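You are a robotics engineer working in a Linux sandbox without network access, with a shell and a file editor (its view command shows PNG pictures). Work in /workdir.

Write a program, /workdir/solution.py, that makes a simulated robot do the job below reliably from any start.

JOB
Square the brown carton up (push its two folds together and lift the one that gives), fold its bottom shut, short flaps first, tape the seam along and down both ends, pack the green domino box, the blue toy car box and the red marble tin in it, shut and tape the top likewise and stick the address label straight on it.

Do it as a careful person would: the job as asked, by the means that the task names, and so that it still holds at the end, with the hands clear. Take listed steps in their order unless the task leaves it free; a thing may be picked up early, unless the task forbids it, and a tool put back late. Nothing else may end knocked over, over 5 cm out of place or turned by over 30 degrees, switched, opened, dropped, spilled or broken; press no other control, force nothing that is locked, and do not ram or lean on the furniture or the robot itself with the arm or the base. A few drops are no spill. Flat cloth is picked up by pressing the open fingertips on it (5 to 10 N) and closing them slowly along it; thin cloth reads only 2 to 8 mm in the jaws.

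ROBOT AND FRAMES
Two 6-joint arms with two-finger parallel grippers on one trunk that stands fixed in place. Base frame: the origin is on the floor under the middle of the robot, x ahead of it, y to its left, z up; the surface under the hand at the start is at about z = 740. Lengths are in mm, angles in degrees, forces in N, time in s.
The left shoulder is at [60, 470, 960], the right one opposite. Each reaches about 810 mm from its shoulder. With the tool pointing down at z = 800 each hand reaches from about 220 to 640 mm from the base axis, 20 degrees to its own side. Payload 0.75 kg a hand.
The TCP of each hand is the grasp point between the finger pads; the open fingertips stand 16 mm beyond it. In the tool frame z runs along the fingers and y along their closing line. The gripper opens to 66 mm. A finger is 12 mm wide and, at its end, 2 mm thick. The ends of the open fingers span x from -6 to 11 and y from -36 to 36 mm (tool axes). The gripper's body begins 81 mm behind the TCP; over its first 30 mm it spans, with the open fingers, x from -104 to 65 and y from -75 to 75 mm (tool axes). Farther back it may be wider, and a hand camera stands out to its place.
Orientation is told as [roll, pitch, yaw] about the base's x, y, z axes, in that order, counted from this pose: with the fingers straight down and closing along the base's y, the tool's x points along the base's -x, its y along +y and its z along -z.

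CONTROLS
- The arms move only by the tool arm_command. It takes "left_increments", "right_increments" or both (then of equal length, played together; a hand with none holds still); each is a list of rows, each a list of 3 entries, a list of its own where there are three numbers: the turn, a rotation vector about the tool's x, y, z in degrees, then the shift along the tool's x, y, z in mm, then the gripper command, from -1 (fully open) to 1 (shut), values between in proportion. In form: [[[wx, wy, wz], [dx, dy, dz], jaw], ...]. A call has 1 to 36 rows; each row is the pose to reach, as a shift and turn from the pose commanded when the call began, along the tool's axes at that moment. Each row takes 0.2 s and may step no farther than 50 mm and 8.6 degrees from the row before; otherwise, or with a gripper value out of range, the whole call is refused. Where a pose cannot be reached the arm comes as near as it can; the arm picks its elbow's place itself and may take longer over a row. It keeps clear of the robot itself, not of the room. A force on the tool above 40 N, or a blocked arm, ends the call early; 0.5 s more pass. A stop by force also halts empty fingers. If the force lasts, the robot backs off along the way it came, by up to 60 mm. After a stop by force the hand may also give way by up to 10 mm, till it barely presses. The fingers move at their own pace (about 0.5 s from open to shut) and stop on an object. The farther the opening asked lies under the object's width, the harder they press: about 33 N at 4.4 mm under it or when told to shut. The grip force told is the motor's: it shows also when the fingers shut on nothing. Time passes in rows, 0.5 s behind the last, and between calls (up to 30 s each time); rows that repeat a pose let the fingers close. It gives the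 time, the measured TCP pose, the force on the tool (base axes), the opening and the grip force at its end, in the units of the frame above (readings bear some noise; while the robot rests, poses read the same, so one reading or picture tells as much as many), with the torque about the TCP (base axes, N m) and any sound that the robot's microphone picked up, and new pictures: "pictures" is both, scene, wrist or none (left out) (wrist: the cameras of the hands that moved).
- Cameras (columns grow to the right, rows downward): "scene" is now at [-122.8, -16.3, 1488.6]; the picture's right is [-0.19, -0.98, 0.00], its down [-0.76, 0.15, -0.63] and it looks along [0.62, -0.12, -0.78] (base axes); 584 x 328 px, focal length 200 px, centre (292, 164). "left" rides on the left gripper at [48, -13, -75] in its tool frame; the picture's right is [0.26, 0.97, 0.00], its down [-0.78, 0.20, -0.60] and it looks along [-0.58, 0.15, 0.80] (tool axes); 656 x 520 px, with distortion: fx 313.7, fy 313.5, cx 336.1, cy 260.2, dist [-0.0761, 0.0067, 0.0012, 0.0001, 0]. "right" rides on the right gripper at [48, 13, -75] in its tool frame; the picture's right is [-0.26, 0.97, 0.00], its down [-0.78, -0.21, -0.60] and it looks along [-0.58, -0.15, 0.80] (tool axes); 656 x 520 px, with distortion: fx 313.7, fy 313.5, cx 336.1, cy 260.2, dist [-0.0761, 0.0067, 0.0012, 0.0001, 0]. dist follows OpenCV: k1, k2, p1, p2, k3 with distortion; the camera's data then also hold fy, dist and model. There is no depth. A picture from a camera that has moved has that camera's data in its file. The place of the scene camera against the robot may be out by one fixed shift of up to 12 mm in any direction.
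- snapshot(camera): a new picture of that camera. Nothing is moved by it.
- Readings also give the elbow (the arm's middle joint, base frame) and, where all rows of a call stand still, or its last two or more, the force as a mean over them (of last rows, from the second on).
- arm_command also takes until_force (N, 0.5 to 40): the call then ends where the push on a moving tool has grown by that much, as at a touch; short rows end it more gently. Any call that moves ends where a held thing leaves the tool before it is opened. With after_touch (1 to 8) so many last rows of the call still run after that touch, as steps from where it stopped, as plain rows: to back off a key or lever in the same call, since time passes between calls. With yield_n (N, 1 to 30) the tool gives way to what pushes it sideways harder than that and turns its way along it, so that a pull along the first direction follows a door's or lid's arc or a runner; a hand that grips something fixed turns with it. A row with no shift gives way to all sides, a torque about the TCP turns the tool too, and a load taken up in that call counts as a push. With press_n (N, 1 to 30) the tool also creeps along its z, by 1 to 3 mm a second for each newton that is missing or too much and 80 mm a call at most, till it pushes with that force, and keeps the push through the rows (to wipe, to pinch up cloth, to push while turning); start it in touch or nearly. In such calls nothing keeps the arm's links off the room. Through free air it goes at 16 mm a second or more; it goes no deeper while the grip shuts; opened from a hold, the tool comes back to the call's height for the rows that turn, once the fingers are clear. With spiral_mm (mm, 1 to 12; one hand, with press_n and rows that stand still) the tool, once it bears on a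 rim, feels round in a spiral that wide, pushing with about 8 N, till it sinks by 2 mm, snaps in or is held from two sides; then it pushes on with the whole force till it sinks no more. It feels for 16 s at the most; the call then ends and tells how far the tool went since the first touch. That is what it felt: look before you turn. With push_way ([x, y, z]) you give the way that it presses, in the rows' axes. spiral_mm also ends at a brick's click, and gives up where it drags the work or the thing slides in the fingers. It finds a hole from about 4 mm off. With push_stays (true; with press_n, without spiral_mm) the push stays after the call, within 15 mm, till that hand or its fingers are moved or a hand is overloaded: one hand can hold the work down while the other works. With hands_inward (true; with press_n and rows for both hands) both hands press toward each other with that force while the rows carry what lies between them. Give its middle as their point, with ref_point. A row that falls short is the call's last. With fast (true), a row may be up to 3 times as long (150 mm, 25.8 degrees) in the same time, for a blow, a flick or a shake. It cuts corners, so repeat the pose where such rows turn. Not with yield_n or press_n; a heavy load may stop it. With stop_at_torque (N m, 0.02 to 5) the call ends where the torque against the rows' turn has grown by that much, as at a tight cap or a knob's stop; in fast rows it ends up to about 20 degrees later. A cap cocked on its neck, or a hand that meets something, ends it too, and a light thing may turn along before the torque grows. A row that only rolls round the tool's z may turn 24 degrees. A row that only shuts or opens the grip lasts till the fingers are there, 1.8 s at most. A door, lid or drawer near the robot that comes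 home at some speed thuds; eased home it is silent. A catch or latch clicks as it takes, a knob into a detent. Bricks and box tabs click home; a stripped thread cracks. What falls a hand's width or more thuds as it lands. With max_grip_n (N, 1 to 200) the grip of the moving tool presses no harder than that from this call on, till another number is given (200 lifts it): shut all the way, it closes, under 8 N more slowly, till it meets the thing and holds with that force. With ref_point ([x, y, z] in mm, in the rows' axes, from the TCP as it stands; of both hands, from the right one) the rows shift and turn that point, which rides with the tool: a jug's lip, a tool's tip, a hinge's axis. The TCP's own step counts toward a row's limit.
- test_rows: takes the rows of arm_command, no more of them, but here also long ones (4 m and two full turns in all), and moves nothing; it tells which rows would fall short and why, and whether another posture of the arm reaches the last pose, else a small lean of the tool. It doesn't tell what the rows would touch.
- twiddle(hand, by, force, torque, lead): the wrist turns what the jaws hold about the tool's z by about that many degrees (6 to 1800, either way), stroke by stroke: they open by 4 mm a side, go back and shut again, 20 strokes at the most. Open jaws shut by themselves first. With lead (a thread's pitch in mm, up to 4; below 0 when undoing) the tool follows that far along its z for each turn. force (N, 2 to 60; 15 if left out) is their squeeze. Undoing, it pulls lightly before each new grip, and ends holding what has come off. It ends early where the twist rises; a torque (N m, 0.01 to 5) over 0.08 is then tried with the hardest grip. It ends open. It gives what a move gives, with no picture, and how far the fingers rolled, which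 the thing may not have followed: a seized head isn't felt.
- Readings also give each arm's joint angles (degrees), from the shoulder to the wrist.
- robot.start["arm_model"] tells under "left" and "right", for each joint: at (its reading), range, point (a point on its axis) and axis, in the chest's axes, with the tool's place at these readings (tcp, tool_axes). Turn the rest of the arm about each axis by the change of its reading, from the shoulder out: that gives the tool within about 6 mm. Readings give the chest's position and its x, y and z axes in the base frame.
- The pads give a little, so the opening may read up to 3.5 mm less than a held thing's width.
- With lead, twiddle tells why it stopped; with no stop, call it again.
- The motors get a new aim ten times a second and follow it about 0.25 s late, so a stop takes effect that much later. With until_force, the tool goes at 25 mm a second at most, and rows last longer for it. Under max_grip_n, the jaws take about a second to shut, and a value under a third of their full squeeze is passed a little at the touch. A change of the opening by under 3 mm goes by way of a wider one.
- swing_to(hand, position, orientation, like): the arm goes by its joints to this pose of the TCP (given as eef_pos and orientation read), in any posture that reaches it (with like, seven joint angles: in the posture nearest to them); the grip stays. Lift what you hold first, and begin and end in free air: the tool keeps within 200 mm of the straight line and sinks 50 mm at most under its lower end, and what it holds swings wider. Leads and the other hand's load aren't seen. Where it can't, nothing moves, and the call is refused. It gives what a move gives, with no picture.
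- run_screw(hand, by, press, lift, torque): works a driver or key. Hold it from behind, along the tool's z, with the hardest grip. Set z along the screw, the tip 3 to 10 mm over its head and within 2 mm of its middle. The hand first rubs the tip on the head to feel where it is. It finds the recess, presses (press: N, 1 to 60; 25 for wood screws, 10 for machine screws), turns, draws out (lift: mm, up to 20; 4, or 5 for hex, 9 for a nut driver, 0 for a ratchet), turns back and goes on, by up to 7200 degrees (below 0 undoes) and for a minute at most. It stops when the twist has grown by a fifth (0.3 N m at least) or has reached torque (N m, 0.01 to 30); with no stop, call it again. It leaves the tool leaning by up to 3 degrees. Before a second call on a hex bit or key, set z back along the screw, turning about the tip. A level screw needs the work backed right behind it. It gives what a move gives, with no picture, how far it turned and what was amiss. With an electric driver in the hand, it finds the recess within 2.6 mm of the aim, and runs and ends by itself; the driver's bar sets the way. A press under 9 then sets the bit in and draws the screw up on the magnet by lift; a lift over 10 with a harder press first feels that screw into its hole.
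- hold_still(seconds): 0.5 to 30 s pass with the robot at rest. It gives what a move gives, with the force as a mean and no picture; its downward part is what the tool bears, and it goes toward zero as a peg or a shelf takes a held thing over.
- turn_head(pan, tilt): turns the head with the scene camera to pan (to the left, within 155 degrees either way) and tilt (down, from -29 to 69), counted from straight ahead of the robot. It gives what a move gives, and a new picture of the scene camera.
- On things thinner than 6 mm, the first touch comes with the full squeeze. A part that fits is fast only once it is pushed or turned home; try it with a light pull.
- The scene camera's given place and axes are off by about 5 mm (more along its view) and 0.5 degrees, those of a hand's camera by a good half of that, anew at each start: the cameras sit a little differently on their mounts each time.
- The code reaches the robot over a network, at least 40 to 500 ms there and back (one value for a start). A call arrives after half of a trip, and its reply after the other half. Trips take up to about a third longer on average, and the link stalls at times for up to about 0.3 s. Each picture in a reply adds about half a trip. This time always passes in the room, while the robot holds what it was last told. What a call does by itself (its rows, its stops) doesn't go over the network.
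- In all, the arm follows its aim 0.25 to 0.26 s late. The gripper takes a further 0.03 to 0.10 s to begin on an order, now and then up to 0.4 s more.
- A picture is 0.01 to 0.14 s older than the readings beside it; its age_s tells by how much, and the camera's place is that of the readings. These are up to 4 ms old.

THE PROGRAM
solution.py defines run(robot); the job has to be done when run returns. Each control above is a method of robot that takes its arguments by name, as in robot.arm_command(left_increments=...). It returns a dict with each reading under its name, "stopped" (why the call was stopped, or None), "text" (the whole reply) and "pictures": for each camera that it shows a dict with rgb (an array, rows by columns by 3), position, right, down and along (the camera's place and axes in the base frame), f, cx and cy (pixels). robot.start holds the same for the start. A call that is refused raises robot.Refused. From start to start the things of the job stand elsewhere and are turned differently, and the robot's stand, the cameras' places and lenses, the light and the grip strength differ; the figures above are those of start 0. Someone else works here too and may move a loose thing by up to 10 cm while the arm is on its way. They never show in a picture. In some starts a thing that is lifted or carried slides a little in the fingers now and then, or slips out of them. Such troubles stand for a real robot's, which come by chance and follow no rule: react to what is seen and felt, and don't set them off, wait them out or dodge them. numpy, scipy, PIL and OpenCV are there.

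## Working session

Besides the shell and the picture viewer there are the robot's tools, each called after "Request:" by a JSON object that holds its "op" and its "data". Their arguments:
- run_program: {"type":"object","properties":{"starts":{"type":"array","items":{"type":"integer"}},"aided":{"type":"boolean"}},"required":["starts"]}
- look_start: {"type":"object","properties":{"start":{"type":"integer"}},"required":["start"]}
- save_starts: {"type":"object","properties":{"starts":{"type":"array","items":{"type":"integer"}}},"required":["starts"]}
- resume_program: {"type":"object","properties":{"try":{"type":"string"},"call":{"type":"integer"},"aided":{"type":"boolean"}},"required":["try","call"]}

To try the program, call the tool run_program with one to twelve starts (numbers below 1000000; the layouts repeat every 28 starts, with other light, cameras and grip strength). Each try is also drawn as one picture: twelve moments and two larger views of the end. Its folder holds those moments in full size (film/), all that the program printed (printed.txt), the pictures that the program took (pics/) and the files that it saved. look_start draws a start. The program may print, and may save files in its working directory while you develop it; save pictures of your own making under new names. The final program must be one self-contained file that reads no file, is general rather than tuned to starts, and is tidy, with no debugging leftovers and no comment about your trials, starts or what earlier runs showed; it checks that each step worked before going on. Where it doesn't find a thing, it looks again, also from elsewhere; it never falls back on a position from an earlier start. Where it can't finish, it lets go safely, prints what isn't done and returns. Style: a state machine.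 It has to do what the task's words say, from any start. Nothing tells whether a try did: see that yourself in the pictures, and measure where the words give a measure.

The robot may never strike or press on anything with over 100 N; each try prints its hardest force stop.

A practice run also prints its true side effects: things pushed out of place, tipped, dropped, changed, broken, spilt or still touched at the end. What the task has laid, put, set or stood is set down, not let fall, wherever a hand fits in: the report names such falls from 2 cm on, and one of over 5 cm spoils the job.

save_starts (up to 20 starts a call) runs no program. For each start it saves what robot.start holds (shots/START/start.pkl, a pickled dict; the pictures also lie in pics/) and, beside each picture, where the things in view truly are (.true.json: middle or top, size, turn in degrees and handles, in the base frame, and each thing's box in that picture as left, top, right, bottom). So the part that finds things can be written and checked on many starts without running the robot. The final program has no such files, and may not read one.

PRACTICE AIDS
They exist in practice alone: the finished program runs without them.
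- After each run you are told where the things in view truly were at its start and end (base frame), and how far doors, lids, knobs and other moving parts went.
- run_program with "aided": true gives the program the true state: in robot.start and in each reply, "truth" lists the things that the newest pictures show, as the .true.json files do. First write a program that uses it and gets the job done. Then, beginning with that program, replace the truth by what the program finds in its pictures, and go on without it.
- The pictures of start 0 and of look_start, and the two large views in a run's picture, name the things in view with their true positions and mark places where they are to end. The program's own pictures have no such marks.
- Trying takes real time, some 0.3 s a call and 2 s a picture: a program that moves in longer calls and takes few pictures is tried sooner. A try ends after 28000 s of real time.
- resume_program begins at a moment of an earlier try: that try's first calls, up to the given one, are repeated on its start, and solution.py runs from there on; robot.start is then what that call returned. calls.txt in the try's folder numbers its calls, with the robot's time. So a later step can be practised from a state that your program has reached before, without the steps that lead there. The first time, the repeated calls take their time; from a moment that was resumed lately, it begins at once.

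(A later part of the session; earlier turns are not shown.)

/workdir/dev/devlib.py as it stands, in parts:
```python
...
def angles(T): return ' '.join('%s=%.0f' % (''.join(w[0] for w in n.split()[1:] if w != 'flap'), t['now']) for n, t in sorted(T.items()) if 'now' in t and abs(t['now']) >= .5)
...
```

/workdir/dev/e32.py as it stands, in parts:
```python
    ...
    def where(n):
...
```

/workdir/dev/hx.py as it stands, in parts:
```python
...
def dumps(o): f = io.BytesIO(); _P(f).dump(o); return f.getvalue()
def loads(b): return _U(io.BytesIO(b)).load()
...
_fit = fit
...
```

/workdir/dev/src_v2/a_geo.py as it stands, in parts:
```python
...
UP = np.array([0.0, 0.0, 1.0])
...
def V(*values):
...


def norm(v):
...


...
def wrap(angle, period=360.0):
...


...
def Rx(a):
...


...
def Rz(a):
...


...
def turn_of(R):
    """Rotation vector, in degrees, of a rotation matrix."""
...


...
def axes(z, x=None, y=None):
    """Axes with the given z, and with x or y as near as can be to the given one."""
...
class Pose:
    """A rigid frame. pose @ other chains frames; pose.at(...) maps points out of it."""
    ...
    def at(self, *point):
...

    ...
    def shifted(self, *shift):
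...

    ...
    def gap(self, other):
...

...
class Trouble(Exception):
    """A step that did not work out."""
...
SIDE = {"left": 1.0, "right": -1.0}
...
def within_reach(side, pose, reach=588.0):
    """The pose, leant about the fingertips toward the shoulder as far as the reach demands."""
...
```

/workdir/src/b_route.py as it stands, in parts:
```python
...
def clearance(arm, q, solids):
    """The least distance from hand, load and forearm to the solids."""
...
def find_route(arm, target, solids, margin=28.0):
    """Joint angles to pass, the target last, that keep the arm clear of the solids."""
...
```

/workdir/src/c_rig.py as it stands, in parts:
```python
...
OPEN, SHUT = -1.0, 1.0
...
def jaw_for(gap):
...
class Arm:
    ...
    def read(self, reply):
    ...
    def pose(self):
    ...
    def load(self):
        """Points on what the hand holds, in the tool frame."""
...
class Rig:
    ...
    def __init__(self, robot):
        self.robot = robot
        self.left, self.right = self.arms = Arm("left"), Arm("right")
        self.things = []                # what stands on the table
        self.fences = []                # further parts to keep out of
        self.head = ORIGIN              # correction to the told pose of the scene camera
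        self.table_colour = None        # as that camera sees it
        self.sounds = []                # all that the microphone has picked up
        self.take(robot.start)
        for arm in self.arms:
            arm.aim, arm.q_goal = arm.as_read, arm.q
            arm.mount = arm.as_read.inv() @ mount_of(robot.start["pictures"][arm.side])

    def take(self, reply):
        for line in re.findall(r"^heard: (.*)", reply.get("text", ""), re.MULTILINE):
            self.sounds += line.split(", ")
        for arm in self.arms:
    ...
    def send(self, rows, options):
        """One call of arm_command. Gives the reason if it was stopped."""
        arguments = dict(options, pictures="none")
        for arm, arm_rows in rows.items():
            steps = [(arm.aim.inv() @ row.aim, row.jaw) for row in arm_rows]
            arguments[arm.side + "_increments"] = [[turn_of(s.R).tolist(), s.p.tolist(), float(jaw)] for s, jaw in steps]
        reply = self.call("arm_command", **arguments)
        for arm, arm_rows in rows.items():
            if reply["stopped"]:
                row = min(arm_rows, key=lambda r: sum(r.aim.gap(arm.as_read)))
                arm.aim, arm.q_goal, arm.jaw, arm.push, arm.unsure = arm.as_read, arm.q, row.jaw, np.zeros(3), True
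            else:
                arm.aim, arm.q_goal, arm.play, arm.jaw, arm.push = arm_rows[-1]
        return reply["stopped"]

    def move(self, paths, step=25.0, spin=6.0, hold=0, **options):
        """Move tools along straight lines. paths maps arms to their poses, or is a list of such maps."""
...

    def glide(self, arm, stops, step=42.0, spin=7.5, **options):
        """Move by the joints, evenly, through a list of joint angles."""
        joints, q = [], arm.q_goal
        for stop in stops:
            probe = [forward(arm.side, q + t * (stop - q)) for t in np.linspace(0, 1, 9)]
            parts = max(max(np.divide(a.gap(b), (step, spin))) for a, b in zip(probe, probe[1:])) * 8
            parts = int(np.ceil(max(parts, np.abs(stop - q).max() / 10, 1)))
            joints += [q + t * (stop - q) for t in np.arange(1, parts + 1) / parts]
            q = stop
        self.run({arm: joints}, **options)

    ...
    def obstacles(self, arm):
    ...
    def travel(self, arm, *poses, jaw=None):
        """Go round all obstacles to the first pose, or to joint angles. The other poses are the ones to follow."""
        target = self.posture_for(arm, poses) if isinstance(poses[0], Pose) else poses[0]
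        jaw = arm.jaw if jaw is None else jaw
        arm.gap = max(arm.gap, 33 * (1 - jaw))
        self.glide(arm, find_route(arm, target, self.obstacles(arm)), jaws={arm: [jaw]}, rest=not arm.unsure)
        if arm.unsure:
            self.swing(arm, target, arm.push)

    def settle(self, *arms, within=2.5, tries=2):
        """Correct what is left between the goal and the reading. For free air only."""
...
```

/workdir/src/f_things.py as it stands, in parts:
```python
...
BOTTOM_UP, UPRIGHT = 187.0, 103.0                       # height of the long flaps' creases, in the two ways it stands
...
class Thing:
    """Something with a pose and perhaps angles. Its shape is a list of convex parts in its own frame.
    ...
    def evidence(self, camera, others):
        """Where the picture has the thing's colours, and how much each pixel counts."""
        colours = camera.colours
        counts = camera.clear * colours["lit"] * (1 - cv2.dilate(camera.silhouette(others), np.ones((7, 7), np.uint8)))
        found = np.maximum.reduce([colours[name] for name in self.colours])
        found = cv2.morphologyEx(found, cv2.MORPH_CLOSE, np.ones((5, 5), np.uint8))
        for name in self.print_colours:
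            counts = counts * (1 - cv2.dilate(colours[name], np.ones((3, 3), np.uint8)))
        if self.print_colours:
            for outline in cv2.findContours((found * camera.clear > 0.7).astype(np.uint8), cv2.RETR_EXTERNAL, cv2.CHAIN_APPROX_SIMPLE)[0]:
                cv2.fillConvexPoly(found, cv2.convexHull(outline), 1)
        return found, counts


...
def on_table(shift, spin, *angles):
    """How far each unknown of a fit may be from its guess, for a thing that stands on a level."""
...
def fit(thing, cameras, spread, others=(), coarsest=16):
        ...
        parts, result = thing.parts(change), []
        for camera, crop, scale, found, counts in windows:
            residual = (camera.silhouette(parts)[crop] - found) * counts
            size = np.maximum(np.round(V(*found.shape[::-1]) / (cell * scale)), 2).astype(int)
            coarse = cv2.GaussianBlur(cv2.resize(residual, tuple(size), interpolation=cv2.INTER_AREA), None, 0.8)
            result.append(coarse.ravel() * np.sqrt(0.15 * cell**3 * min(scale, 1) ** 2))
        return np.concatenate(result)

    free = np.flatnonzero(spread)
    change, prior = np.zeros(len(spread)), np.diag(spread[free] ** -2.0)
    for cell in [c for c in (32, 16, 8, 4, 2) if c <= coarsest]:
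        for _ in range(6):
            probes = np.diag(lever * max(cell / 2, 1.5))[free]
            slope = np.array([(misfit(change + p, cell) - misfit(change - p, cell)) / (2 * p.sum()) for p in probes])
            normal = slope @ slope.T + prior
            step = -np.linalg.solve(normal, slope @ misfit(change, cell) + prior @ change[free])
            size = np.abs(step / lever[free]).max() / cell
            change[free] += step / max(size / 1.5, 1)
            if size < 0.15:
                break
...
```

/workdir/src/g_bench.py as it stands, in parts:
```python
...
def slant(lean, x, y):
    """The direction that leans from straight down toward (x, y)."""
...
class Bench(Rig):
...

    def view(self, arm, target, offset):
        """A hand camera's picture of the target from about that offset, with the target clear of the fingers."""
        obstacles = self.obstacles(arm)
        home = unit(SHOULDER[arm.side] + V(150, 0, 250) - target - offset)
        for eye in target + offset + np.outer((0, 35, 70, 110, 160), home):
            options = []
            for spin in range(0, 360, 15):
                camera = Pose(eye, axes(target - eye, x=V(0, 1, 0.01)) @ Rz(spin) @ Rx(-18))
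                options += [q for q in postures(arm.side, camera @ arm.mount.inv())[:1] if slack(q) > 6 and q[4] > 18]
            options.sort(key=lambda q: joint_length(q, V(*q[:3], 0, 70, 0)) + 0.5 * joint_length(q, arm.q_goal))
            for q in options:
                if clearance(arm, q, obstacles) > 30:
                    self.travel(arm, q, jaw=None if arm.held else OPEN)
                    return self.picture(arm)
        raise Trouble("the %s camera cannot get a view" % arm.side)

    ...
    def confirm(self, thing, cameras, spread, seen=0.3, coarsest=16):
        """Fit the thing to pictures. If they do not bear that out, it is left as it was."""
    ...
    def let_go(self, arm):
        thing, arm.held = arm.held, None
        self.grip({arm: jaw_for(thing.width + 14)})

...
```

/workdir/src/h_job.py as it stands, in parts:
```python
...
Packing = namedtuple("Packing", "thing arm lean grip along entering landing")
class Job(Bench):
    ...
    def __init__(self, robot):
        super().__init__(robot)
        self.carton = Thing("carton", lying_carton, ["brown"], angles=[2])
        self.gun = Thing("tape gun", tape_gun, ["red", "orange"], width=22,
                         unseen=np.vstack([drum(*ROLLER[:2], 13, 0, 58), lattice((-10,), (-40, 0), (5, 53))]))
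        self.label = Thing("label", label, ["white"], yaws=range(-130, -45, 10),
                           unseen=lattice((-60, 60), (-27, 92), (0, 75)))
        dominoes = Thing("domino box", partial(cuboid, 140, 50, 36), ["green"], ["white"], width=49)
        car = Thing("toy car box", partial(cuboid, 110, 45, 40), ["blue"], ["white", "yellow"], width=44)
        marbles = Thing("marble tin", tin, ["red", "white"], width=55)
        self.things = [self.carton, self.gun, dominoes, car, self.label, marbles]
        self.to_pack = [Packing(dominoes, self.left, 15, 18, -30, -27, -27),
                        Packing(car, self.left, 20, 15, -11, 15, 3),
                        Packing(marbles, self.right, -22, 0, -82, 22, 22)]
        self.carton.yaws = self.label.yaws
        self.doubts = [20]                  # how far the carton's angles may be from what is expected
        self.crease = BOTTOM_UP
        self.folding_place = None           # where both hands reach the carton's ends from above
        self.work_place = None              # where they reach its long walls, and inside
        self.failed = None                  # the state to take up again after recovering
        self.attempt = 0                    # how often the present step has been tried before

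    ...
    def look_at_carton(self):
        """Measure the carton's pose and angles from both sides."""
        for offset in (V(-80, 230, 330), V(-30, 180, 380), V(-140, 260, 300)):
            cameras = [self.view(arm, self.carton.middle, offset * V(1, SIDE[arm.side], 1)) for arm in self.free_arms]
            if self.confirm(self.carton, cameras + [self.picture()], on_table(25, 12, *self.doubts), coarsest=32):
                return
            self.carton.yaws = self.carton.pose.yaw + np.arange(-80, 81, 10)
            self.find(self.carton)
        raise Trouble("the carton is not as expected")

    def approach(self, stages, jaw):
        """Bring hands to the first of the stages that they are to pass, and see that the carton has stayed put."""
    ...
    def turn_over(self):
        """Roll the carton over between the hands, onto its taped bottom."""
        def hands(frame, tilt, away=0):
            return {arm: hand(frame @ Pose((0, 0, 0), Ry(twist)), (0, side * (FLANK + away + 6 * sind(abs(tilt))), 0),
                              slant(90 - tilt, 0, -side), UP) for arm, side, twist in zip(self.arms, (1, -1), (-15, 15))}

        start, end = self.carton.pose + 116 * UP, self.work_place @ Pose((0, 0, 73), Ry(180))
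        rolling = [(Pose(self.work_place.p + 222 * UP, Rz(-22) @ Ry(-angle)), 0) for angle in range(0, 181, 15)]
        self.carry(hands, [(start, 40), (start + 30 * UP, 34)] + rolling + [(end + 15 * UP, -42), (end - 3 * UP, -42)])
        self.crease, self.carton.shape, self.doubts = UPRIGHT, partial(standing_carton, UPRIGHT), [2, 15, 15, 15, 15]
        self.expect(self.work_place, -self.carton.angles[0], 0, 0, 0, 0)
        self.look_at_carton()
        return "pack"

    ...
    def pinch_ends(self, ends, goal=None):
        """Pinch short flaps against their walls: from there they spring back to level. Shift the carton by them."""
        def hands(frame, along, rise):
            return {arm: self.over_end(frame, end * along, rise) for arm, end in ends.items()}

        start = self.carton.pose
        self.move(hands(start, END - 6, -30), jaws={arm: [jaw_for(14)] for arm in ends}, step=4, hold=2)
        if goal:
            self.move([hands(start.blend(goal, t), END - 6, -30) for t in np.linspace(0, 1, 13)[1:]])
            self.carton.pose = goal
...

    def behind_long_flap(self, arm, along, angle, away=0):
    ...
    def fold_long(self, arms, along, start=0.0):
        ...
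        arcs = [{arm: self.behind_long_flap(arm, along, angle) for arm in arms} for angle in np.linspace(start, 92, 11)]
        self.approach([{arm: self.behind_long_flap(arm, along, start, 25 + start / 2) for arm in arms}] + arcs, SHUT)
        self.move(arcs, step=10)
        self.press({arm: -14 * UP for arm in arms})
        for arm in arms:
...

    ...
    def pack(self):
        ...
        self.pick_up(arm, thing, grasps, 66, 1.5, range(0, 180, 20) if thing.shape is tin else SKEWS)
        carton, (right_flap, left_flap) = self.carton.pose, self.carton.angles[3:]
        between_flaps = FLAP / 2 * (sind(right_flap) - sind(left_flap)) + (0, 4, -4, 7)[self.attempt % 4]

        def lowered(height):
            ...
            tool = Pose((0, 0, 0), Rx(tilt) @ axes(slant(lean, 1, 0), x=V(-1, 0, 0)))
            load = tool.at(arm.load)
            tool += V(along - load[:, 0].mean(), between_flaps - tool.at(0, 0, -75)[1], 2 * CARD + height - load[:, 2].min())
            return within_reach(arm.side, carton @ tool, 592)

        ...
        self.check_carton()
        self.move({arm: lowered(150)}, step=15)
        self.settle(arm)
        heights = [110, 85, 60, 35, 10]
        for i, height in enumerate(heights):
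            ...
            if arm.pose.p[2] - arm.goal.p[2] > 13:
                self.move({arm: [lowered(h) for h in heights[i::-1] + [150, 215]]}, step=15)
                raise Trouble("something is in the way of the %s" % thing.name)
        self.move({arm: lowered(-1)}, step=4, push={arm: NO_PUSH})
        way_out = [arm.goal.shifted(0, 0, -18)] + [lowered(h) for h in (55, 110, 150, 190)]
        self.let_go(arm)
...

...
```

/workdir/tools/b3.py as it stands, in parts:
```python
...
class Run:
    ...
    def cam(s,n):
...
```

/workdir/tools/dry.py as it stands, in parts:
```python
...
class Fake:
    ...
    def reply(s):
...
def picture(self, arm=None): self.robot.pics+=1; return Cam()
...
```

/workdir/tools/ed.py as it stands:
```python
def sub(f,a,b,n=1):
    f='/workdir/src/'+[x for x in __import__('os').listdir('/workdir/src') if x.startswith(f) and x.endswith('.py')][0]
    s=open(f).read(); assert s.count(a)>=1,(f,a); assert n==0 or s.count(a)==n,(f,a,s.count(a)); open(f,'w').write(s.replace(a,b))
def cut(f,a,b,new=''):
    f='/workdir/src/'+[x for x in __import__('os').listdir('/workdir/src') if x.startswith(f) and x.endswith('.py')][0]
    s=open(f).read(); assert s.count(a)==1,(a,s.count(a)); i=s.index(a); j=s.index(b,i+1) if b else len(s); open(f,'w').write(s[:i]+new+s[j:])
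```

View /workdir/view/a.png

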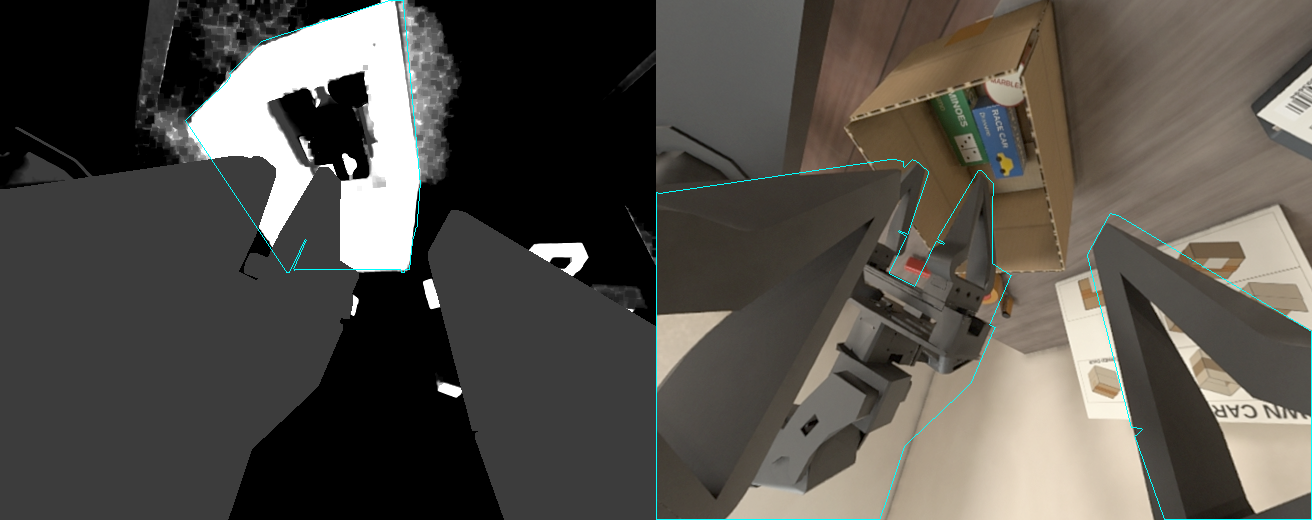

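```bash
cd /workdir && cat > /tmp/e.py <<'E'
exec(open('/workdir/tools/ed.py').read())
# slow near obstacles
sub('c_','''    def glide(self, arm, stops, step=42.0, spin=7.5, **options):
        """Move by the joints, evenly, through a list of joint angles."""
''','''    def glide(self, arm, stops, step=42.0, spin=7.5, past=None, **options):
        """Move by the joints, evenly, through a list of joint angles, and more slowly close past solids."""
''')
sub('c_','''            joints += [q + t * (stop - q) for t in np.arange(1, parts + 1) / parts]
            q = stop
''','''            for ahead in np.linspace(q, stop, parts + 1)[1:]:
                rows = int(np.ceil(55 / max(clearance(arm, ahead, past), 20))) if past else 1
                joints += list(np.linspace(q, ahead, rows + 1)[1:])
                q = ahead
''')
sub('c_','''        self.glide(arm, find_route(arm, target, self.obstacles(arm)), jaws={arm: [jaw]}, rest=not arm.unsure)
''','''        solids = self.obstacles(arm)
        self.glide(arm, find_route(arm, target, solids), past=solids, jaws={arm: [jaw]}, rest=not arm.unsure)
''')
sub('c_','''        for arm, arm_rows in rows.items():
            if reply["stopped"]:
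                row = min(arm_rows, key=lambda r: sum(r.aim.gap(arm.as_read)))
                arm.aim, arm.q_goal, arm.jaw, arm.push, arm.unsure = arm.as_read, arm.q, row.jaw, np.zeros(3), True
''','''        for arm in self.arms:
            arm.unsure |= bool(reply["stopped"])
        for arm, arm_rows in rows.items():
            if reply["stopped"]:
                row = min(arm_rows, key=lambda r: sum(r.aim.gap(arm.as_read)))
                arm.aim, arm.q_goal, arm.jaw, arm.push = arm.as_read, arm.q, row.jaw, np.zeros(3)
''')
# evidence
sub('f_','''        if self.print_colours:
''','''        if self.print_colours and not len(self.angles):
''')
sub('h_','''Thing("carton", lying_carton, ["brown"], angles=[2])''','''Thing("carton", lying_carton, ["brown"], angles=[2])''')
sub('g_','''    def view(self, arm, target, offset):
        """A hand camera's picture of the target from about that offset, with the target clear of the fingers."""
''','''    def view(self, arm, target, offset):
        self.point_camera(arm, target, offset)
        return self.picture(arm)

    def point_camera(self, arm, target, offset):
        """Bring a hand camera to about that offset from the target, with the target clear of the fingers."""
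''')
sub('g_','''                    self.travel(arm, q, jaw=None if arm.held else OPEN)
                    return self.picture(arm)
''','''                    return self.travel(arm, q, jaw=None if arm.held else OPEN)
''')
sub('h_','''            cameras = [self.view(arm, self.carton.middle, offset * V(1, SIDE[arm.side], 1)) for arm in self.free_arms]
            if self.confirm(self.carton, cameras + [self.picture()], on_table(25, 12, *self.doubts), coarsest=32):
''','''            for arm in sorted(self.free_arms, key=lambda arm: norm(arm.tips - self.carton.middle)):
                self.point_camera(arm, self.carton.middle, offset * V(1, SIDE[arm.side], 1))
            cameras = [self.picture(arm) for arm in self.free_arms + [None]]
            if self.confirm(self.carton, cameras, on_table(25, 12, *self.doubts), coarsest=32):
''')
sub('h_','''self.crease, self.carton.shape, self.doubts = UPRIGHT, partial(standing_carton, UPRIGHT), [2, 15, 15, 15, 15]
''','''self.crease, self.carton.shape, self.doubts = UPRIGHT, partial(standing_carton, UPRIGHT), [2, 5, 5, 5, 5]
        self.carton.print_colours = ["green", "blue", "red"]
''')
# fold_long from above
sub('h_','''        self.approach([{arm: self.behind_long_flap(arm, along, start, 25 + start / 2) for arm in arms}] + arcs, SHUT)
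        self.move(arcs, step=10)
''','''        outside = [{arm: within_reach(arm.side, self.behind_long_flap(arm, along, start, 25 + start / 2) + rise * UP) for arm in arms}
                   for rise in (max(40 - start, 0), 0)]
        self.approach(outside + arcs, SHUT)
        self.move(outside[1:] + arcs, step=10)
''')
sub('h_','''        if goal:
''','''        if max(arm.gap for arm in ends) > 28:
            raise Trouble("a short flap does not go right in")
        if goal:
''')
# packing
sub('h_','''Packing(dominoes, self.left, 15, 18, -30, -27, -27),
                        Packing(car, self.left, 20, 15, -11, 15, 3),
                        Packing(marbles, self.right, -22, 0, -82, 22, 22)]''','''Packing(dominoes, self.left, 15, 18, -32, -25, -25),
                        Packing(car, self.left, 20, 15, -16, 14, 1),
                        Packing(marbles, self.right, -22, 0, -83, 22, 22)]''')
cut('h_','''        carton, (right_flap, left_flap) = self.carton.pose''','''            load = tool.at(arm.load)''','''        carton, across = self.carton.pose, (0, 4, -4, 7)[self.attempt % 4]

        def lowered(height):
            """The tool when the thing is that far above the carton's floor. It passes the flaps' edges nearer the middle."""
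            tilt = np.interp(height, (8, 55, 125, 175), (landing, entering, entering, entering / 2))
            middle = np.interp(height, (125, 175), (along, 0.75 * along))
            tool = Pose((0, 0, 0), Rx(tilt) @ axes(slant(lean, 1, 0), x=V(-1, 0, 0)))
''')
sub('h_','''tool += V(along - load[:, 0].mean(), between_flaps - tool.at(0, 0, -75)[1],''','''tool += V(middle - load[:, 0].mean(), across - tool.at(0, 0, -86)[1],''')
sub('h_','''        self.move({arm: lowered(150)}, step=15)
        self.settle(arm)
''','''        self.move({arm: [lowered(175), lowered(140)]}, step=15)
        self.settle(arm)
''')
sub('h_','''heights[i::-1] + [150, 215]''','''heights[i::-1] + [125, 175, 215]''')
sub('h_','''for h in (55, 110, 150, 190)]''','''for h in (55, 125, 175, 200)]''')
sub('g_','''jaw_for(thing.width + 14)''','''jaw_for(thing.width + 12)''')
E
python3 /tmp/e.py; cat > /tmp/a.py <<'E'
exec(open('/workdir/tools/b3.py').read())
R=Run('066/14')
for n in (256,284,312):
  f=[f for f in R.fits if f['n']==n][0]
  cams=[R.cam(p) for p in f['pics']]
  for pc in ([],['green','blue','red'],['green','blue','red','white']):
    t=loads(f['thing']); t.print_colours=pc; t.angles*=0; m=_fit(t,cams,on_table(25,12,2,5,5,5,5),f['others'],32); print(n,len(pc),np.round(m,2),t.pose.p,round(t.pose.yaw,1),t.angles)
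E
python3 /tmp/a.py; cat tools/dry.py | head -70
```

```text
256 0 [0.7 0.9] [431.2 -52.  740. ] -36.9 [-0.3  0.5  3.7 -3.9  7.4]
256 3 [0.7 0.9] [431.1 -51.7 740. ] -36.9 [-0.1  4.1  3.9 -4.2  7. ]
256 4 [0.7 0.9] [431.3 -51.6 740. ] -36.9 [-0.1  4.3  3.7 -4.7  7.2]
284 0 [0.7 0.9] [429.1 -53.9 740. ] -36.8 [-0.3  5.5  3.7 -4.9  7.1]
284 3 [0.7 0.9] [429.2 -54.1 740. ] -36.6 [-0.5  0.6  3.1 -3.6  7. ]
284 4 [0.7 0.9] [429.1 -54.1 740. ] -36.7 [-0.5  0.8  3.5 -3.8  6.8]
312 0 [0.8 0.8] [426.6 -58.6 740. ] -34.8 [ -0.6   1.1   0.4 -12.5   3.5]
312 3 [0.8 0.8] [426.7 -58.6 740. ] -34.8 [ -0.6   1.1   0.4 -13.    3.5]
312 4 [0.8 0.8] [426.7 -58.5 740. ] -34.7 [ -0.5   1.    0.6 -14.7   3.5]
"""kinematic dry run on the saved layouts: dry.py [starts] """
import warnings; warnings.simplefilter('ignore')
import os; os.environ['OMP_NUM_THREADS']=os.environ['OPENBLAS_NUM_THREADS']='1'
import glob, sys, json, pickle, traceback
for _f in ['']: exec(compile(''.join(open(f).read() for f in sorted(glob.glob('/workdir/src/[a-y]_*.py'))), 'all', 'exec'))
np.set_printoptions(precision=0, suppress=True, linewidth=200)
def truth0(s):
    T={}
    for c in ['left','right','scene']:
        for t in json.load(open(f'/workdir/shots/{s}/pics/000_{c}.true.json'))['things']: T[t['name']]=t
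    return T
NAMES={'carton':'brown carton','tape gun':'red tape gun','label':'address label','domino box':'green domino box','toy car box':'blue toy car box','marble tin':'red marble tin'}
class Fake:
    Refused = RuntimeError
    def __init__(s, n):
        s.start = pickle.load(open(f'/workdir/shots/{n}/start.pkl','rb')); s.calls=0; s.rows=0; s.pics=0
        s.q = {h: np.delete(V(*s.start[h+'_joint angles']),2) for h in SIDE}; s.gap={h:66. for h in SIDE}
    def reply(s):
        r = dict(stopped=None, text='heard: rip'); s.calls+=1
        for h in SIDE:
            P = forward(h, s.q[h])
            r.update({h + '_joint angles': np.insert(s.q[h], 2, 0), h + '_eef_pos': P.p, h + '_orientation': to_rpy(P.R), h + '_ft_force': [0, 0, 0], h + '_finger_gap': s.gap[h]})
        return r
    def __getattr__(s, n): return lambda **k: s.reply()
class Cam:
    def share(s,*a,**k): return 1.0,1.0
CACHE={}; EDGES=json.load(open('/workdir/tools/edges.json')); table_edge=lambda c:EDGES[str(CUR['s'])]
STAT={}; CUR={}; EXTRA=json.load(open('/workdir/tools/extra.json'))
def stack():
    f=sys._getframe(2); out=[]
    while f:
        out.append(f); f=f.f_back
        if f and f.f_code.co_name=='work': return out[::-1]
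    return []
def note(job, arm, qs):
    st=stack(); name=st[0].f_code.co_name+('' if job.crease==BOTTOM_UP else '^')+(str(len(job.to_pack)) if st[0].f_code.co_name=='pack' else '')
    busy=[f.f_locals.get('thing') for f in st]+([job.label] if 'label' in name else [])+([job.gun] if name.startswith('tape') and any(f.f_code.co_name=='put_back' for f in st) else [])
    travel=any(f.f_code.co_name=='travel' for f in st)
    for q in qs:
        e,w,tool=links(arm.side,q); P=tool.at(np.vstack([hand_points(arm.gap),arm.load])); F=np.linspace(e,w,6)
        def cl(parts):
            key=b''.join(p.tobytes() for p in parts)
            if key not in CACHE: CACHE[key]=Solids(parts)
            return min(CACHE[key].distance(P).min(),CACHE[key].distance(F).min()-40)
        o=job.other(arm); O=links(o.side,o.q_goal)[2].at(np.vstack([hand_points(o.gap),o.load]))
        vals={'q5':abs(q[4]) if not travel else 99,'slack':slack(q),'stand':cl(FURNITURE[1:2]),'card':cl(job.fences[-1:] or FURNITURE[1:]),'arms':np.linalg.norm(P[:,None]-O,axis=2).min()}
        if P[:,2].min()<850:
          for t in job.standing(job.carton,*busy): vals[t.name]=cl(t.room_taken())
        for k,v in vals.items():
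            key=(name,arm.side[0],k)
            if v<STAT.get(key,(1e9,))[0]: STAT[key]=(v,CUR['s'],st[0].f_lineno)
            if v<LIM.get(k,10): CUR.setdefault('bad',{}).setdefault(key,set()).add(CUR['s'])
LIM={'q5':10,'slack':3,'stand':12,'arms':20}
_send=Rig.send; _swing=Rig.swing
def send(self, rows, options):
    for arm,r in rows.items():
        self.robot.q[arm.side]=r[-1].q; g=33*(1-r[-1].jaw)
        t=[f.f_locals.get('thing') for f in stack() if f.f_code.co_name=='pick_up']
        self.robot.gap[arm.side]=max(g,arm.held.width if arm.held else t[0].width if t else 0)
    n=len(r); self.robot.rows+=n; old={a:a.q_goal for a in rows}
    for i in range(n-1,-1,-3):
        for a in rows: a.q_goal=rows[a][i].q
        for a in rows: note(self,a,[rows[a][i].q])
    return _send(self, rows, options)
def swing(self, arm, q, *a): self.robot.q[arm.side]=q; return _swing(self, arm, q, *a)
def picture(self, arm=None): self.robot.pics+=1; return Cam()
Rig.send=send; Rig.swing=swing; Rig.picture=picture
def fit(thing,*a,**k): thing.pose=thing.pose+0; return Match(1.,1.)
def search(thing,*a,**k):
    t=CUR['T'].get(NAMES[thing.name]) or EXTRA.get(str(CUR['s']),{}).get(thing.name) or (dict(centre=[569,-466,0],yaw=10) if thing.name=='tape gun' else dict(centre=[505,-45],yaw=-90))
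```

```bash
cd /workdir && cat > /tmp/e.py <<'E'
exec(open('/workdir/tools/ed.py').read())
sub('f_','''    free = np.flatnonzero(spread)
    change, prior = np.zeros(len(spread)), np.diag(spread[free] ** -2.0)
    for cell in [c for c in (32, 16, 8, 4, 2) if c <= coarsest]:
''','''    change = np.zeros(len(spread))
    for cell in [c for c in (32, 16, 8, 4, 2) if c <= coarsest]:
        free = np.flatnonzero(spread > np.where(np.arange(len(spread)) < 6, 0, (cell - 4) / 2))
        prior = np.diag(spread[free] ** -2.0)
''')
E
python3 /tmp/e.py; cat >> tools/b3.py <<'E'
def true_carton(R,n):
    """true frame of the standing carton (x near to far) at call n"""
    T={x['name']:x for x in R.T[n]['truth'] or []}; c=T.get('brown carton')
    if not c: return None
    b=R.T[n]['things']['carton']; by=Pose(*b[:2]).yaw; yaw=by+wrap(c['yaw']-by,180); F=Pose(V(*c['centre'][:2],740),Rz(yaw))
    return F.shifted(0,86.75,0)
E
cat > /tmp/a.py <<'E'
exec(open('/workdir/tools/b3.py').read())
R=Run('066/14')
for f in R.fits:
  n=f['n']; t0=loads(f['after'])
  if t0.name!='carton' or len(f['pics'])<3 or len(t0.angles)<3: continue
  cams=[R.cam(p) for p in f['pics']]; F=true_carton(R,n); out='%d'%n
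  t=loads(f['thing']); sp=f['spread'].copy()
  if n>225: t.print_colours=['green','blue','red']; sp[7:]=np.minimum(sp[7:],5)
  if 225<n<315: t.angles*=0
  m=_fit(t,cams,sp,f['others'],32); out+=' all %s %s q%.2f'%((t.pose.p-F.p)[:2].round(),t.angles.round(),m.quality); t0=t
  for c in cams:
    t=loads(dumps(t0))
    if 225<n<315: t.angles*=0
    m=_fit(t,[c],on_table(25,12,0,0,0,0,0),f['others'],8); out+=' | %s %.1f q%.2f'%((t.pose.p-F.p)[:2].round(),t.pose.yaw-F.yaw,m.quality)
  print(out)
print({k:(v[0],turn_of(v[1])) for k,v in R.base.items()})
E
python3 /tmp/a.py; cat src/e_calib.py
```

```text
125 all [11.  3.] [ 2.  5.  1. -1.  1.] q0.83 | [nan nan] nan q0.00 | [nan nan] nan q0.00 | [nan nan] nan q0.00
138 all [13. -1.] [ 3. 40. 52. -1.  2.] q0.82 | [nan nan] nan q0.00 | [nan nan] nan q0.00 | [nan nan] nan q0.00

# ---------------------------------------------------------------- calibrating arms and cameras

CALIBRATION_VIEWS = [V(-14, -15, 111, 65, 81, 25), V(10, 32, 102, 93, 75, -43), V(32, 37, 60, 44, 60, 85),
                     V(73, 46, 51, -33, 72, 42), V(60, 60, 39, -63, 100, -4), V(76, 57, 48, -85, 101, -94),
                     V(68, 41, 61, -49, 42, -146), V(73, 0, 148, -111, 58, 36), V(30, -15, 125, -12, 23, -106)]
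View = namedtuple("View", "camera arm q")


def nudged(pose, change):
    """A pose turned (degrees) about its origin and shifted, both along its parent's axes."""
    return Pose(pose.p + change[3:], turn(change[:3]) @ pose.R)


def features(camera):
    """Directions and descriptors of a picture's distinctive spots."""
    grey = cv2.cvtColor(camera.rgb, cv2.COLOR_RGB2GRAY)
    spots, looks = cv2.SIFT_create(contrastThreshold=0.012, enable_precise_upscale=True).detectAndCompute(grey, camera.clear)
    if len(spots) < 2:
        return np.zeros((2, 2)), np.zeros((2, 128), np.float32)
    places = (np.array([spot.pt for spot in spots]) - camera.centre) / camera.f
    return places, np.sqrt(looks / looks.sum(1, keepdims=True)).astype(np.float32)


def sightings(views):
    """Spots that several views share, as arrays of view number, spot number and lens-free place."""
    found = [features(v.camera) for v in views]
    first = np.cumsum([0] + [len(places) for places, _ in found])
    pairs = [np.zeros((2, 0), int)]
    for i, (places, looks) in enumerate(found):
        for j, (others, other_looks) in enumerate(found[:i]):
            matches = cv2.BFMatcher().knnMatch(looks, other_looks, k=2)
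            sure = np.array([(a.queryIdx, a.trainIdx) for a, b in matches if a.distance < 0.75 * b.distance])
            if len(sure) >= 12:
                E, fits = cv2.findEssentialMat(places[sure[:, 0]], others[sure[:, 1]], np.eye(3), cv2.USAC_MAGSAC, 0.999, 0.003)
                if E is not None and fits.sum() >= 10:
                    pairs.append((sure[fits[:, 0] > 0] + first[[i, j]]).T)
    pairs = np.hstack(pairs)
    spot = connected_components(coo_matrix((np.ones(pairs.shape[1]), pairs), (first[-1],) * 2), directed=False)[1]
    view = np.repeat(np.arange(len(views)), np.diff(first))
    seen = np.zeros((spot.max() + 1, len(views)), int)
    np.add.at(seen, (spot, view), 1)
    keep = (seen[spot, view] == 1) & ((seen == 1).sum(1) >= 3)[spot]
    return view[keep], np.unique(spot[keep], return_inverse=True)[1], np.vstack([places for places, _ in found])[keep]


def summed(index, values, count):
    total = np.zeros((count,) + values.shape[1:])
    np.add.at(total, index, values)
    return total


def adjust_bundle(rig, views):
    """Bundle adjustment: joint offsets, camera mounts and arm bases that make all the views agree.

    The unknowns are eighteen for each arm, and six for each view that take up what else is amiss.
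    Gives, for each view, the number of spots that fit.
    """
    view, spot, place = sightings(views)
    count, spots = len(views), spot.max() + 1
    spread = np.concatenate([V(1.5, 1, 1, 3, 3, 3, 0.3, 0.3, 0.3, 2.5, 2.5, 2.5, 0.4, 0.4, 0.01, 3, 3, 3)] * 2
                            + [np.repeat((0.05, 0.3) if v.arm else (0.6, 8.0), 3) for v in views])

    def poses(x):
        result = []
        for v, own in zip(views, x[36:].reshape(-1, 6)):
            pose = v.camera.pose
            if v.arm:
                joints, mount, base = x[:36].reshape(2, 3, 6)[rig.arms.index(v.arm)]
                pose = forward(v.arm.side, v.q + joints, nudged(BASE[v.arm.side], base)) @ nudged(v.arm.mount, mount)
            result.append(nudged(pose, own))
        return np.array([pose.R for pose in result]), np.array([pose.p for pose in result])

    x = np.zeros(len(spread))
    R, P = poses(x)
    effect = np.dstack([np.hstack([Rotation.from_matrix(R2 @ R.transpose(0, 2, 1)).as_rotvec(), P2 - P]) / 0.01
                        for R2, P2 in map(poses, 0.01 * np.eye(len(x)))]).reshape(6 * count, -1)
    rays = np.einsum("nij,nj->ni", R[view], np.column_stack([place, np.ones(len(place))]))
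    across = np.eye(3) - rays[:, :, None] * rays[:, None] / (rays**2).sum(1)[:, None, None]
    X = np.linalg.solve(summed(spot, across, spots) + 1e-3 * np.eye(3),
                        summed(spot, across @ P[view, :, None], spots) + 1e-3 * V(600, 0, TABLE)[:, None])[..., 0]
    focal = np.array([v.camera.f if v.arm else v.camera.f / 2 for v in views])[view]
    for scale in (40, 30, 20, 10, 6, 4, 3, 2, 1.5, 1, 1, 0.7, 0.7, 0.7, 0.7, 0.7):
        R, P = poses(x)
        offset = X[spot] - P[view]
        local = np.einsum("nji,nj->ni", R[view], offset)
        depth = np.maximum(local[:, 2:], 40)
        error = (local[:, :2] / depth - place) * focal[:, None]
        weight = (local[:, 2] > 40) * 4 / (1 + (error**2).sum(1) / scale**2) ** (1 if scale > 2 else 2)
        by_spot = (np.eye(2, 3) - (local[:, :2] / depth)[:, :, None] * UP) @ R[view].transpose(0, 2, 1) * (focal / depth[:, 0])[:, None, None]
        slope = np.dstack([np.cross(by_spot, offset[:, None]), -by_spot, by_spot, error])
        normal = weight[:, None, None] * slope.transpose(0, 2, 1) @ slope
        of_view, of_spot = summed(view, normal[:, :6], count), summed(spot, normal[:, 6:9], spots)
        inverse = np.linalg.inv(of_spot[:, :, 6:9] + 1e-4 * np.eye(3))
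        link = np.zeros((spots, count, 6, 3))
        link[spot, view] = normal[:, :6, 6:9]
        link = link.reshape(spots, 6 * count, 3)
        carried = np.hstack(link @ inverse)
        matrix = block_diag(*of_view[:, :, :6]) - carried @ np.hstack(link).T
        pull = of_view[:, :, 9].ravel() - carried @ of_spot[:, :, 9].ravel()
        step = -np.linalg.solve(effect.T @ matrix @ effect + np.diag(spread**-2), effect.T @ pull + x / spread**2)
        X -= np.einsum("pab,pb->pa", inverse, of_spot[:, :, 9] + (effect @ step) @ link)
        x += step
    for v, rotation, position in zip(views, *poses(x)):
        if v.arm is None:
            rig.head = Pose(position, rotation) @ v.camera.pose.inv() @ rig.head
        v.camera.pose = Pose(position, rotation)
    for arm, (joints, mount, base) in zip(rig.arms, x[:36].reshape(2, 3, 6)):
        arm.offsets, arm.q_goal, arm.mount = arm.offsets + joints, arm.q_goal + joints, nudged(arm.mount, mount)
        BASE[arm.side] = nudged(BASE[arm.side], base)
    return np.bincount(view, np.linalg.norm(error, axis=1) < 1, count)


def table_heights(cameras):
    """Points of the bare table, each found as the height at which the pictures agree about its grain."""
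    greys = [np.log(cv2.cvtColor(camera.rgb, cv2.COLOR_RGB2GRAY) + np.float32(8)) for camera in cameras]
    grains = [np.clip(cv2.GaussianBlur(grey, None, 1) - cv2.GaussianBlur(grey, None, 4), -0.04, 0.04) for grey in greys]
    rises = np.arange(-12.0, 12.1)
    stack = lattice(np.linspace(-30, 30, 31), np.linspace(-30, 30, 31), rises).reshape(-1, len(rises), 3).transpose(1, 0, 2)
    points = []
    for middle in lattice(range(280, 720, 60), range(-580, 440, 60), (TABLE,)):
        patches = []
        for camera, grain in zip(cameras, grains):
            seen = camera.pixels_at(middle + stack[len(rises) // 2])
            if len(seen[0]) == stack.shape[1] and norm(camera.pose.p - middle) < 650:
                tints = np.log(camera.rgb[seen] + 3.0) - camera.table_colour
                if np.mean((np.ptp(tints, axis=1) < 0.15) & (np.abs(tints[:, 1]) < 0.5)) > 0.95:
                    patch = cv2.remap(grain, camera.project(middle + stack).astype(np.float32), None, cv2.INTER_LINEAR)
                    patches.append(patch / (np.linalg.norm(patch, axis=1, keepdims=True) + 1e-6))
        if len(patches) >= 2:
            likeness = ((np.sum(patches, axis=0) ** 2).sum(1) / len(patches) - 1) / (len(patches) - 1)
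            best = likeness.argmax()
            if 3 < best < len(rises) - 4 and likeness[best] > max(0.3, 0.06 + max(likeness[best - 4], likeness[best + 4])):
                points.append(middle + UP * rises[best])
    return np.array(points).reshape(-1, 3)


def level(rig, cameras):
    """Tilt and raise all that is calibrated, so that the table comes out level and at its known height."""
    middle, points = V(450, -80, TABLE), table_heights(cameras)
    terms, heights = np.column_stack([points[:, :2] - middle[:2], np.ones(len(points))]), points[:, 2] - TABLE
    plane = np.zeros(3)
    for scale in (8, 4, 2, 1.5, 1.5):
        weighted = terms.T / (1 + ((heights - terms @ plane) / scale) ** 2)
        plane = np.linalg.solve(weighted @ terms + np.diag(V(0.003, 0.003, 2) ** -2), weighted @ heights)
    correction = ORIGIN.turned(np.degrees(V(-plane[1], plane[0], 0)), middle) - UP * plane[2]
    rig.head = correction @ rig.head
    for side in BASE:
        BASE[side] = correction @ BASE[side]
    for camera in cameras:
        camera.pose = correction @ camera.poseTraceback (most recent call last):
  File "/tmp/a.py", line 14, in <module>
    m=_fit(t,[c],on_table(25,12,0,0,0,0,0),f['others'],8); out+=' | %s %.1f q%.2f'%((t.pose.p-F.p)[:2].round(),t.pose.yaw-F.yaw,m.quality)
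  File "all", line 997, in fit
ValueError: cannot convert float NaN to integer
```

```bash
cd /workdir && cat > /tmp/e.py <<'E'
exec(open('/workdir/tools/ed.py').read())
sub('f_','''        free = np.flatnonzero(spread > np.where(np.arange(len(spread)) < 6, 0, (cell - 4) / 2))
''','''        free = np.flatnonzero(spread > (np.arange(len(spread)) >= 6) * (cell > 4) * cell * 0.45)
''')
E
python3 /tmp/e.py; python3 /tmp/a.py
```

```text
125 all [11.  3.] [ 2.  5.  1. -1.  1.] q0.83 | [10.  2.] 0.3 q0.78 | [11.  4.] -0.2 q0.92 | [11.  4.] 0.1 q0.75
138 all [13. -1.] [ 3. 40. 52. -1.  2.] q0.82 | [17.  3.] -2.6 q0.68 | [12. -1.] 0.8 q0.89 | [12.  0.] 1.7 q0.84
152 all [13.  1.] [ 2. 90. 90. 37. 48.] q0.79 | [14.  0.] 0.1 q0.73 | [13.  1.] 1.1 q0.85 | [8. 3.] 0.8 q0.78
213 all [12. -2.] [ 2. 90. 90. 90. 90.] q0.79 | [14. -1.] -0.2 q0.73 | [11. -2.] 0.8 q0.83 | [10.  0.] 0.6 q0.86
312 all [9. 2.] [-1.  1.  1. -5.  4.] q0.80 | [11.  6.] -0.4 q0.61 | [8. 1.] 2.3 q0.83 | [2. 4.] 1.1 q0.84
334 all [9. 3.] [-1. 94. 97. -1.  3.] q0.81 | [11.  4.] 0.1 q0.75 | [9. 3.] 0.9 q0.88 | [7. 4.] 1.6 q0.89
361 all [11.  3.] [-0. 95. 97.  0.  3.] q0.85 | [12.  3.] -0.6 q0.78 | [9. 3.] 0.7 q0.93 | [10.  3.] 0.5 q0.91
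{'left': (array([ 59.6, 472.1, 959.9]), array([-0.1,  0.1,  0. ])), 'right': (array([  59.5, -471.3,  960.4]), array([ 0.1, -0.4,  0. ]))}
```

```bash
cd /workdir && cat dev/e37.py | head -70; python3 - <<'E'
import json
for t in json.load(open('/workdir/shots/14/pics/000_scene.true.json'))['things']:
    if 'carton' not in t['name']: print(t)
E
```

```text
def main(robot):
    g = resumed(robot); L, R = g.arms
    K = Pose((410, -81.5, 740), Rz(-40)); carton_block(K, 108); u, w = K.R[:, 0], K.R[:, 1]
    LB = Pose((579, 170, 815), Rz(-119)); g.things['feeder'] = Block(LB, (-60, -27, -75), (60, 92, 1))
    def lab(tag):
        t = tr().get('address label'); print(tag, '#%d' % g.calls, *([K.local(t['centre']), t['size'], round(wrap(t['yaw'] - K.yaw)), t['tilt'], t['foot_top_z']] if t else []), 'gap', L.gap, 'F', L.force.round())
    g.grip({L: OPEN}); snap(L, 'lab1')
    def pinch(F, p, back=0): return tip(F.at(0, -36, -3), F.R @ Rx(-p) @ Rz(18) @ axes(V(0, 1, 0), x=V(1, 0, 0))).shifted(0, 0, -back)
    g.travel(R, best_look(R, K.at(60, 10, 230), LB.at(0, -20, 0)))
    g.travel(L, pinch(LB, 25, 45), pinch(LB, 25)); g.grip({L: jaw_for(30)}); g.settle(L); snap(L, 'ready')
    g.move({L: pinch(LB, 25)}, step=6); g.settle(L); show('at', L); snap(L, 'at'); snap(R, 'at'); lab('at')
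    g.grip({L: SHUT}); snap(R, 'shut'); lab('shut')
    g.move({L: L.goal + 15 * UP}, step=3); snap(R, 'up15'); lab('up15')
    g.move({L: L.goal + 30 * UP - 15 * LB.R[:, 1]}, step=5); snap(R, 'up45'); lab('up45')
    g.move({L: L.goal + 60 * UP - 30 * LB.R[:, 1]}, step=10); snap(R, 'up105'); lab('up105')
    g.travel(R, best_look(R, K.at(-10, -220, 190), K.at(-10, -30, 120)))
    T = K @ Pose((0, -30, 105), Rz(-90))
    g.move({L: pinch(T + 85 * UP, 22)}); g.settle(L); snap(R, 'over'); lab('over'); snap('scene', 'over'); snap(L, 'over')
{'name': 'green domino box', 'centre': [483.0, 123.0, 758.0], 'size': [140.0, 50.0, 36.0], 'yaw': -5.0, 'tilt': 0, 'foot_top_z': [740.0, 776.0], 'box': [246, 141, 269, 180]}
{'name': 'blue toy car box', 'centre': [452.0, 300.0, 760.0], 'size': [110.0, 45.0, 40.0], 'yaw': 124.0, 'tilt': 0, 'foot_top_z': [740.0, 780.0], 'box': [186, 152, 223, 181]}
{'name': 'red marble tin', 'centre': [332.0, -470.0, 766.0], 'size': [56.0, 56.0, 52.0], 'yaw': 20.0, 'tilt': 0, 'foot_top_z': [740.0, 792.0], 'box': [432, 187, 458, 211]}
{'name': 'address label', 'centre': [622.0, 224.0, 815.0], 'size': [92.0, 100.0, 0.0], 'yaw': -73.0, 'tilt': 0, 'foot_top_z': [814.0, 816.0], 'box': [218, 113, 244, 132]}
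{'name': 'label feeder', 'centre': [653.0, 234.0, 777.0], 'size': [120.0, 118.0, 75.0], 'yaw': -73.0, 'tilt': 0, 'foot_top_z': [740.0, 815.0], 'box': [214, 107, 252, 141]}
```

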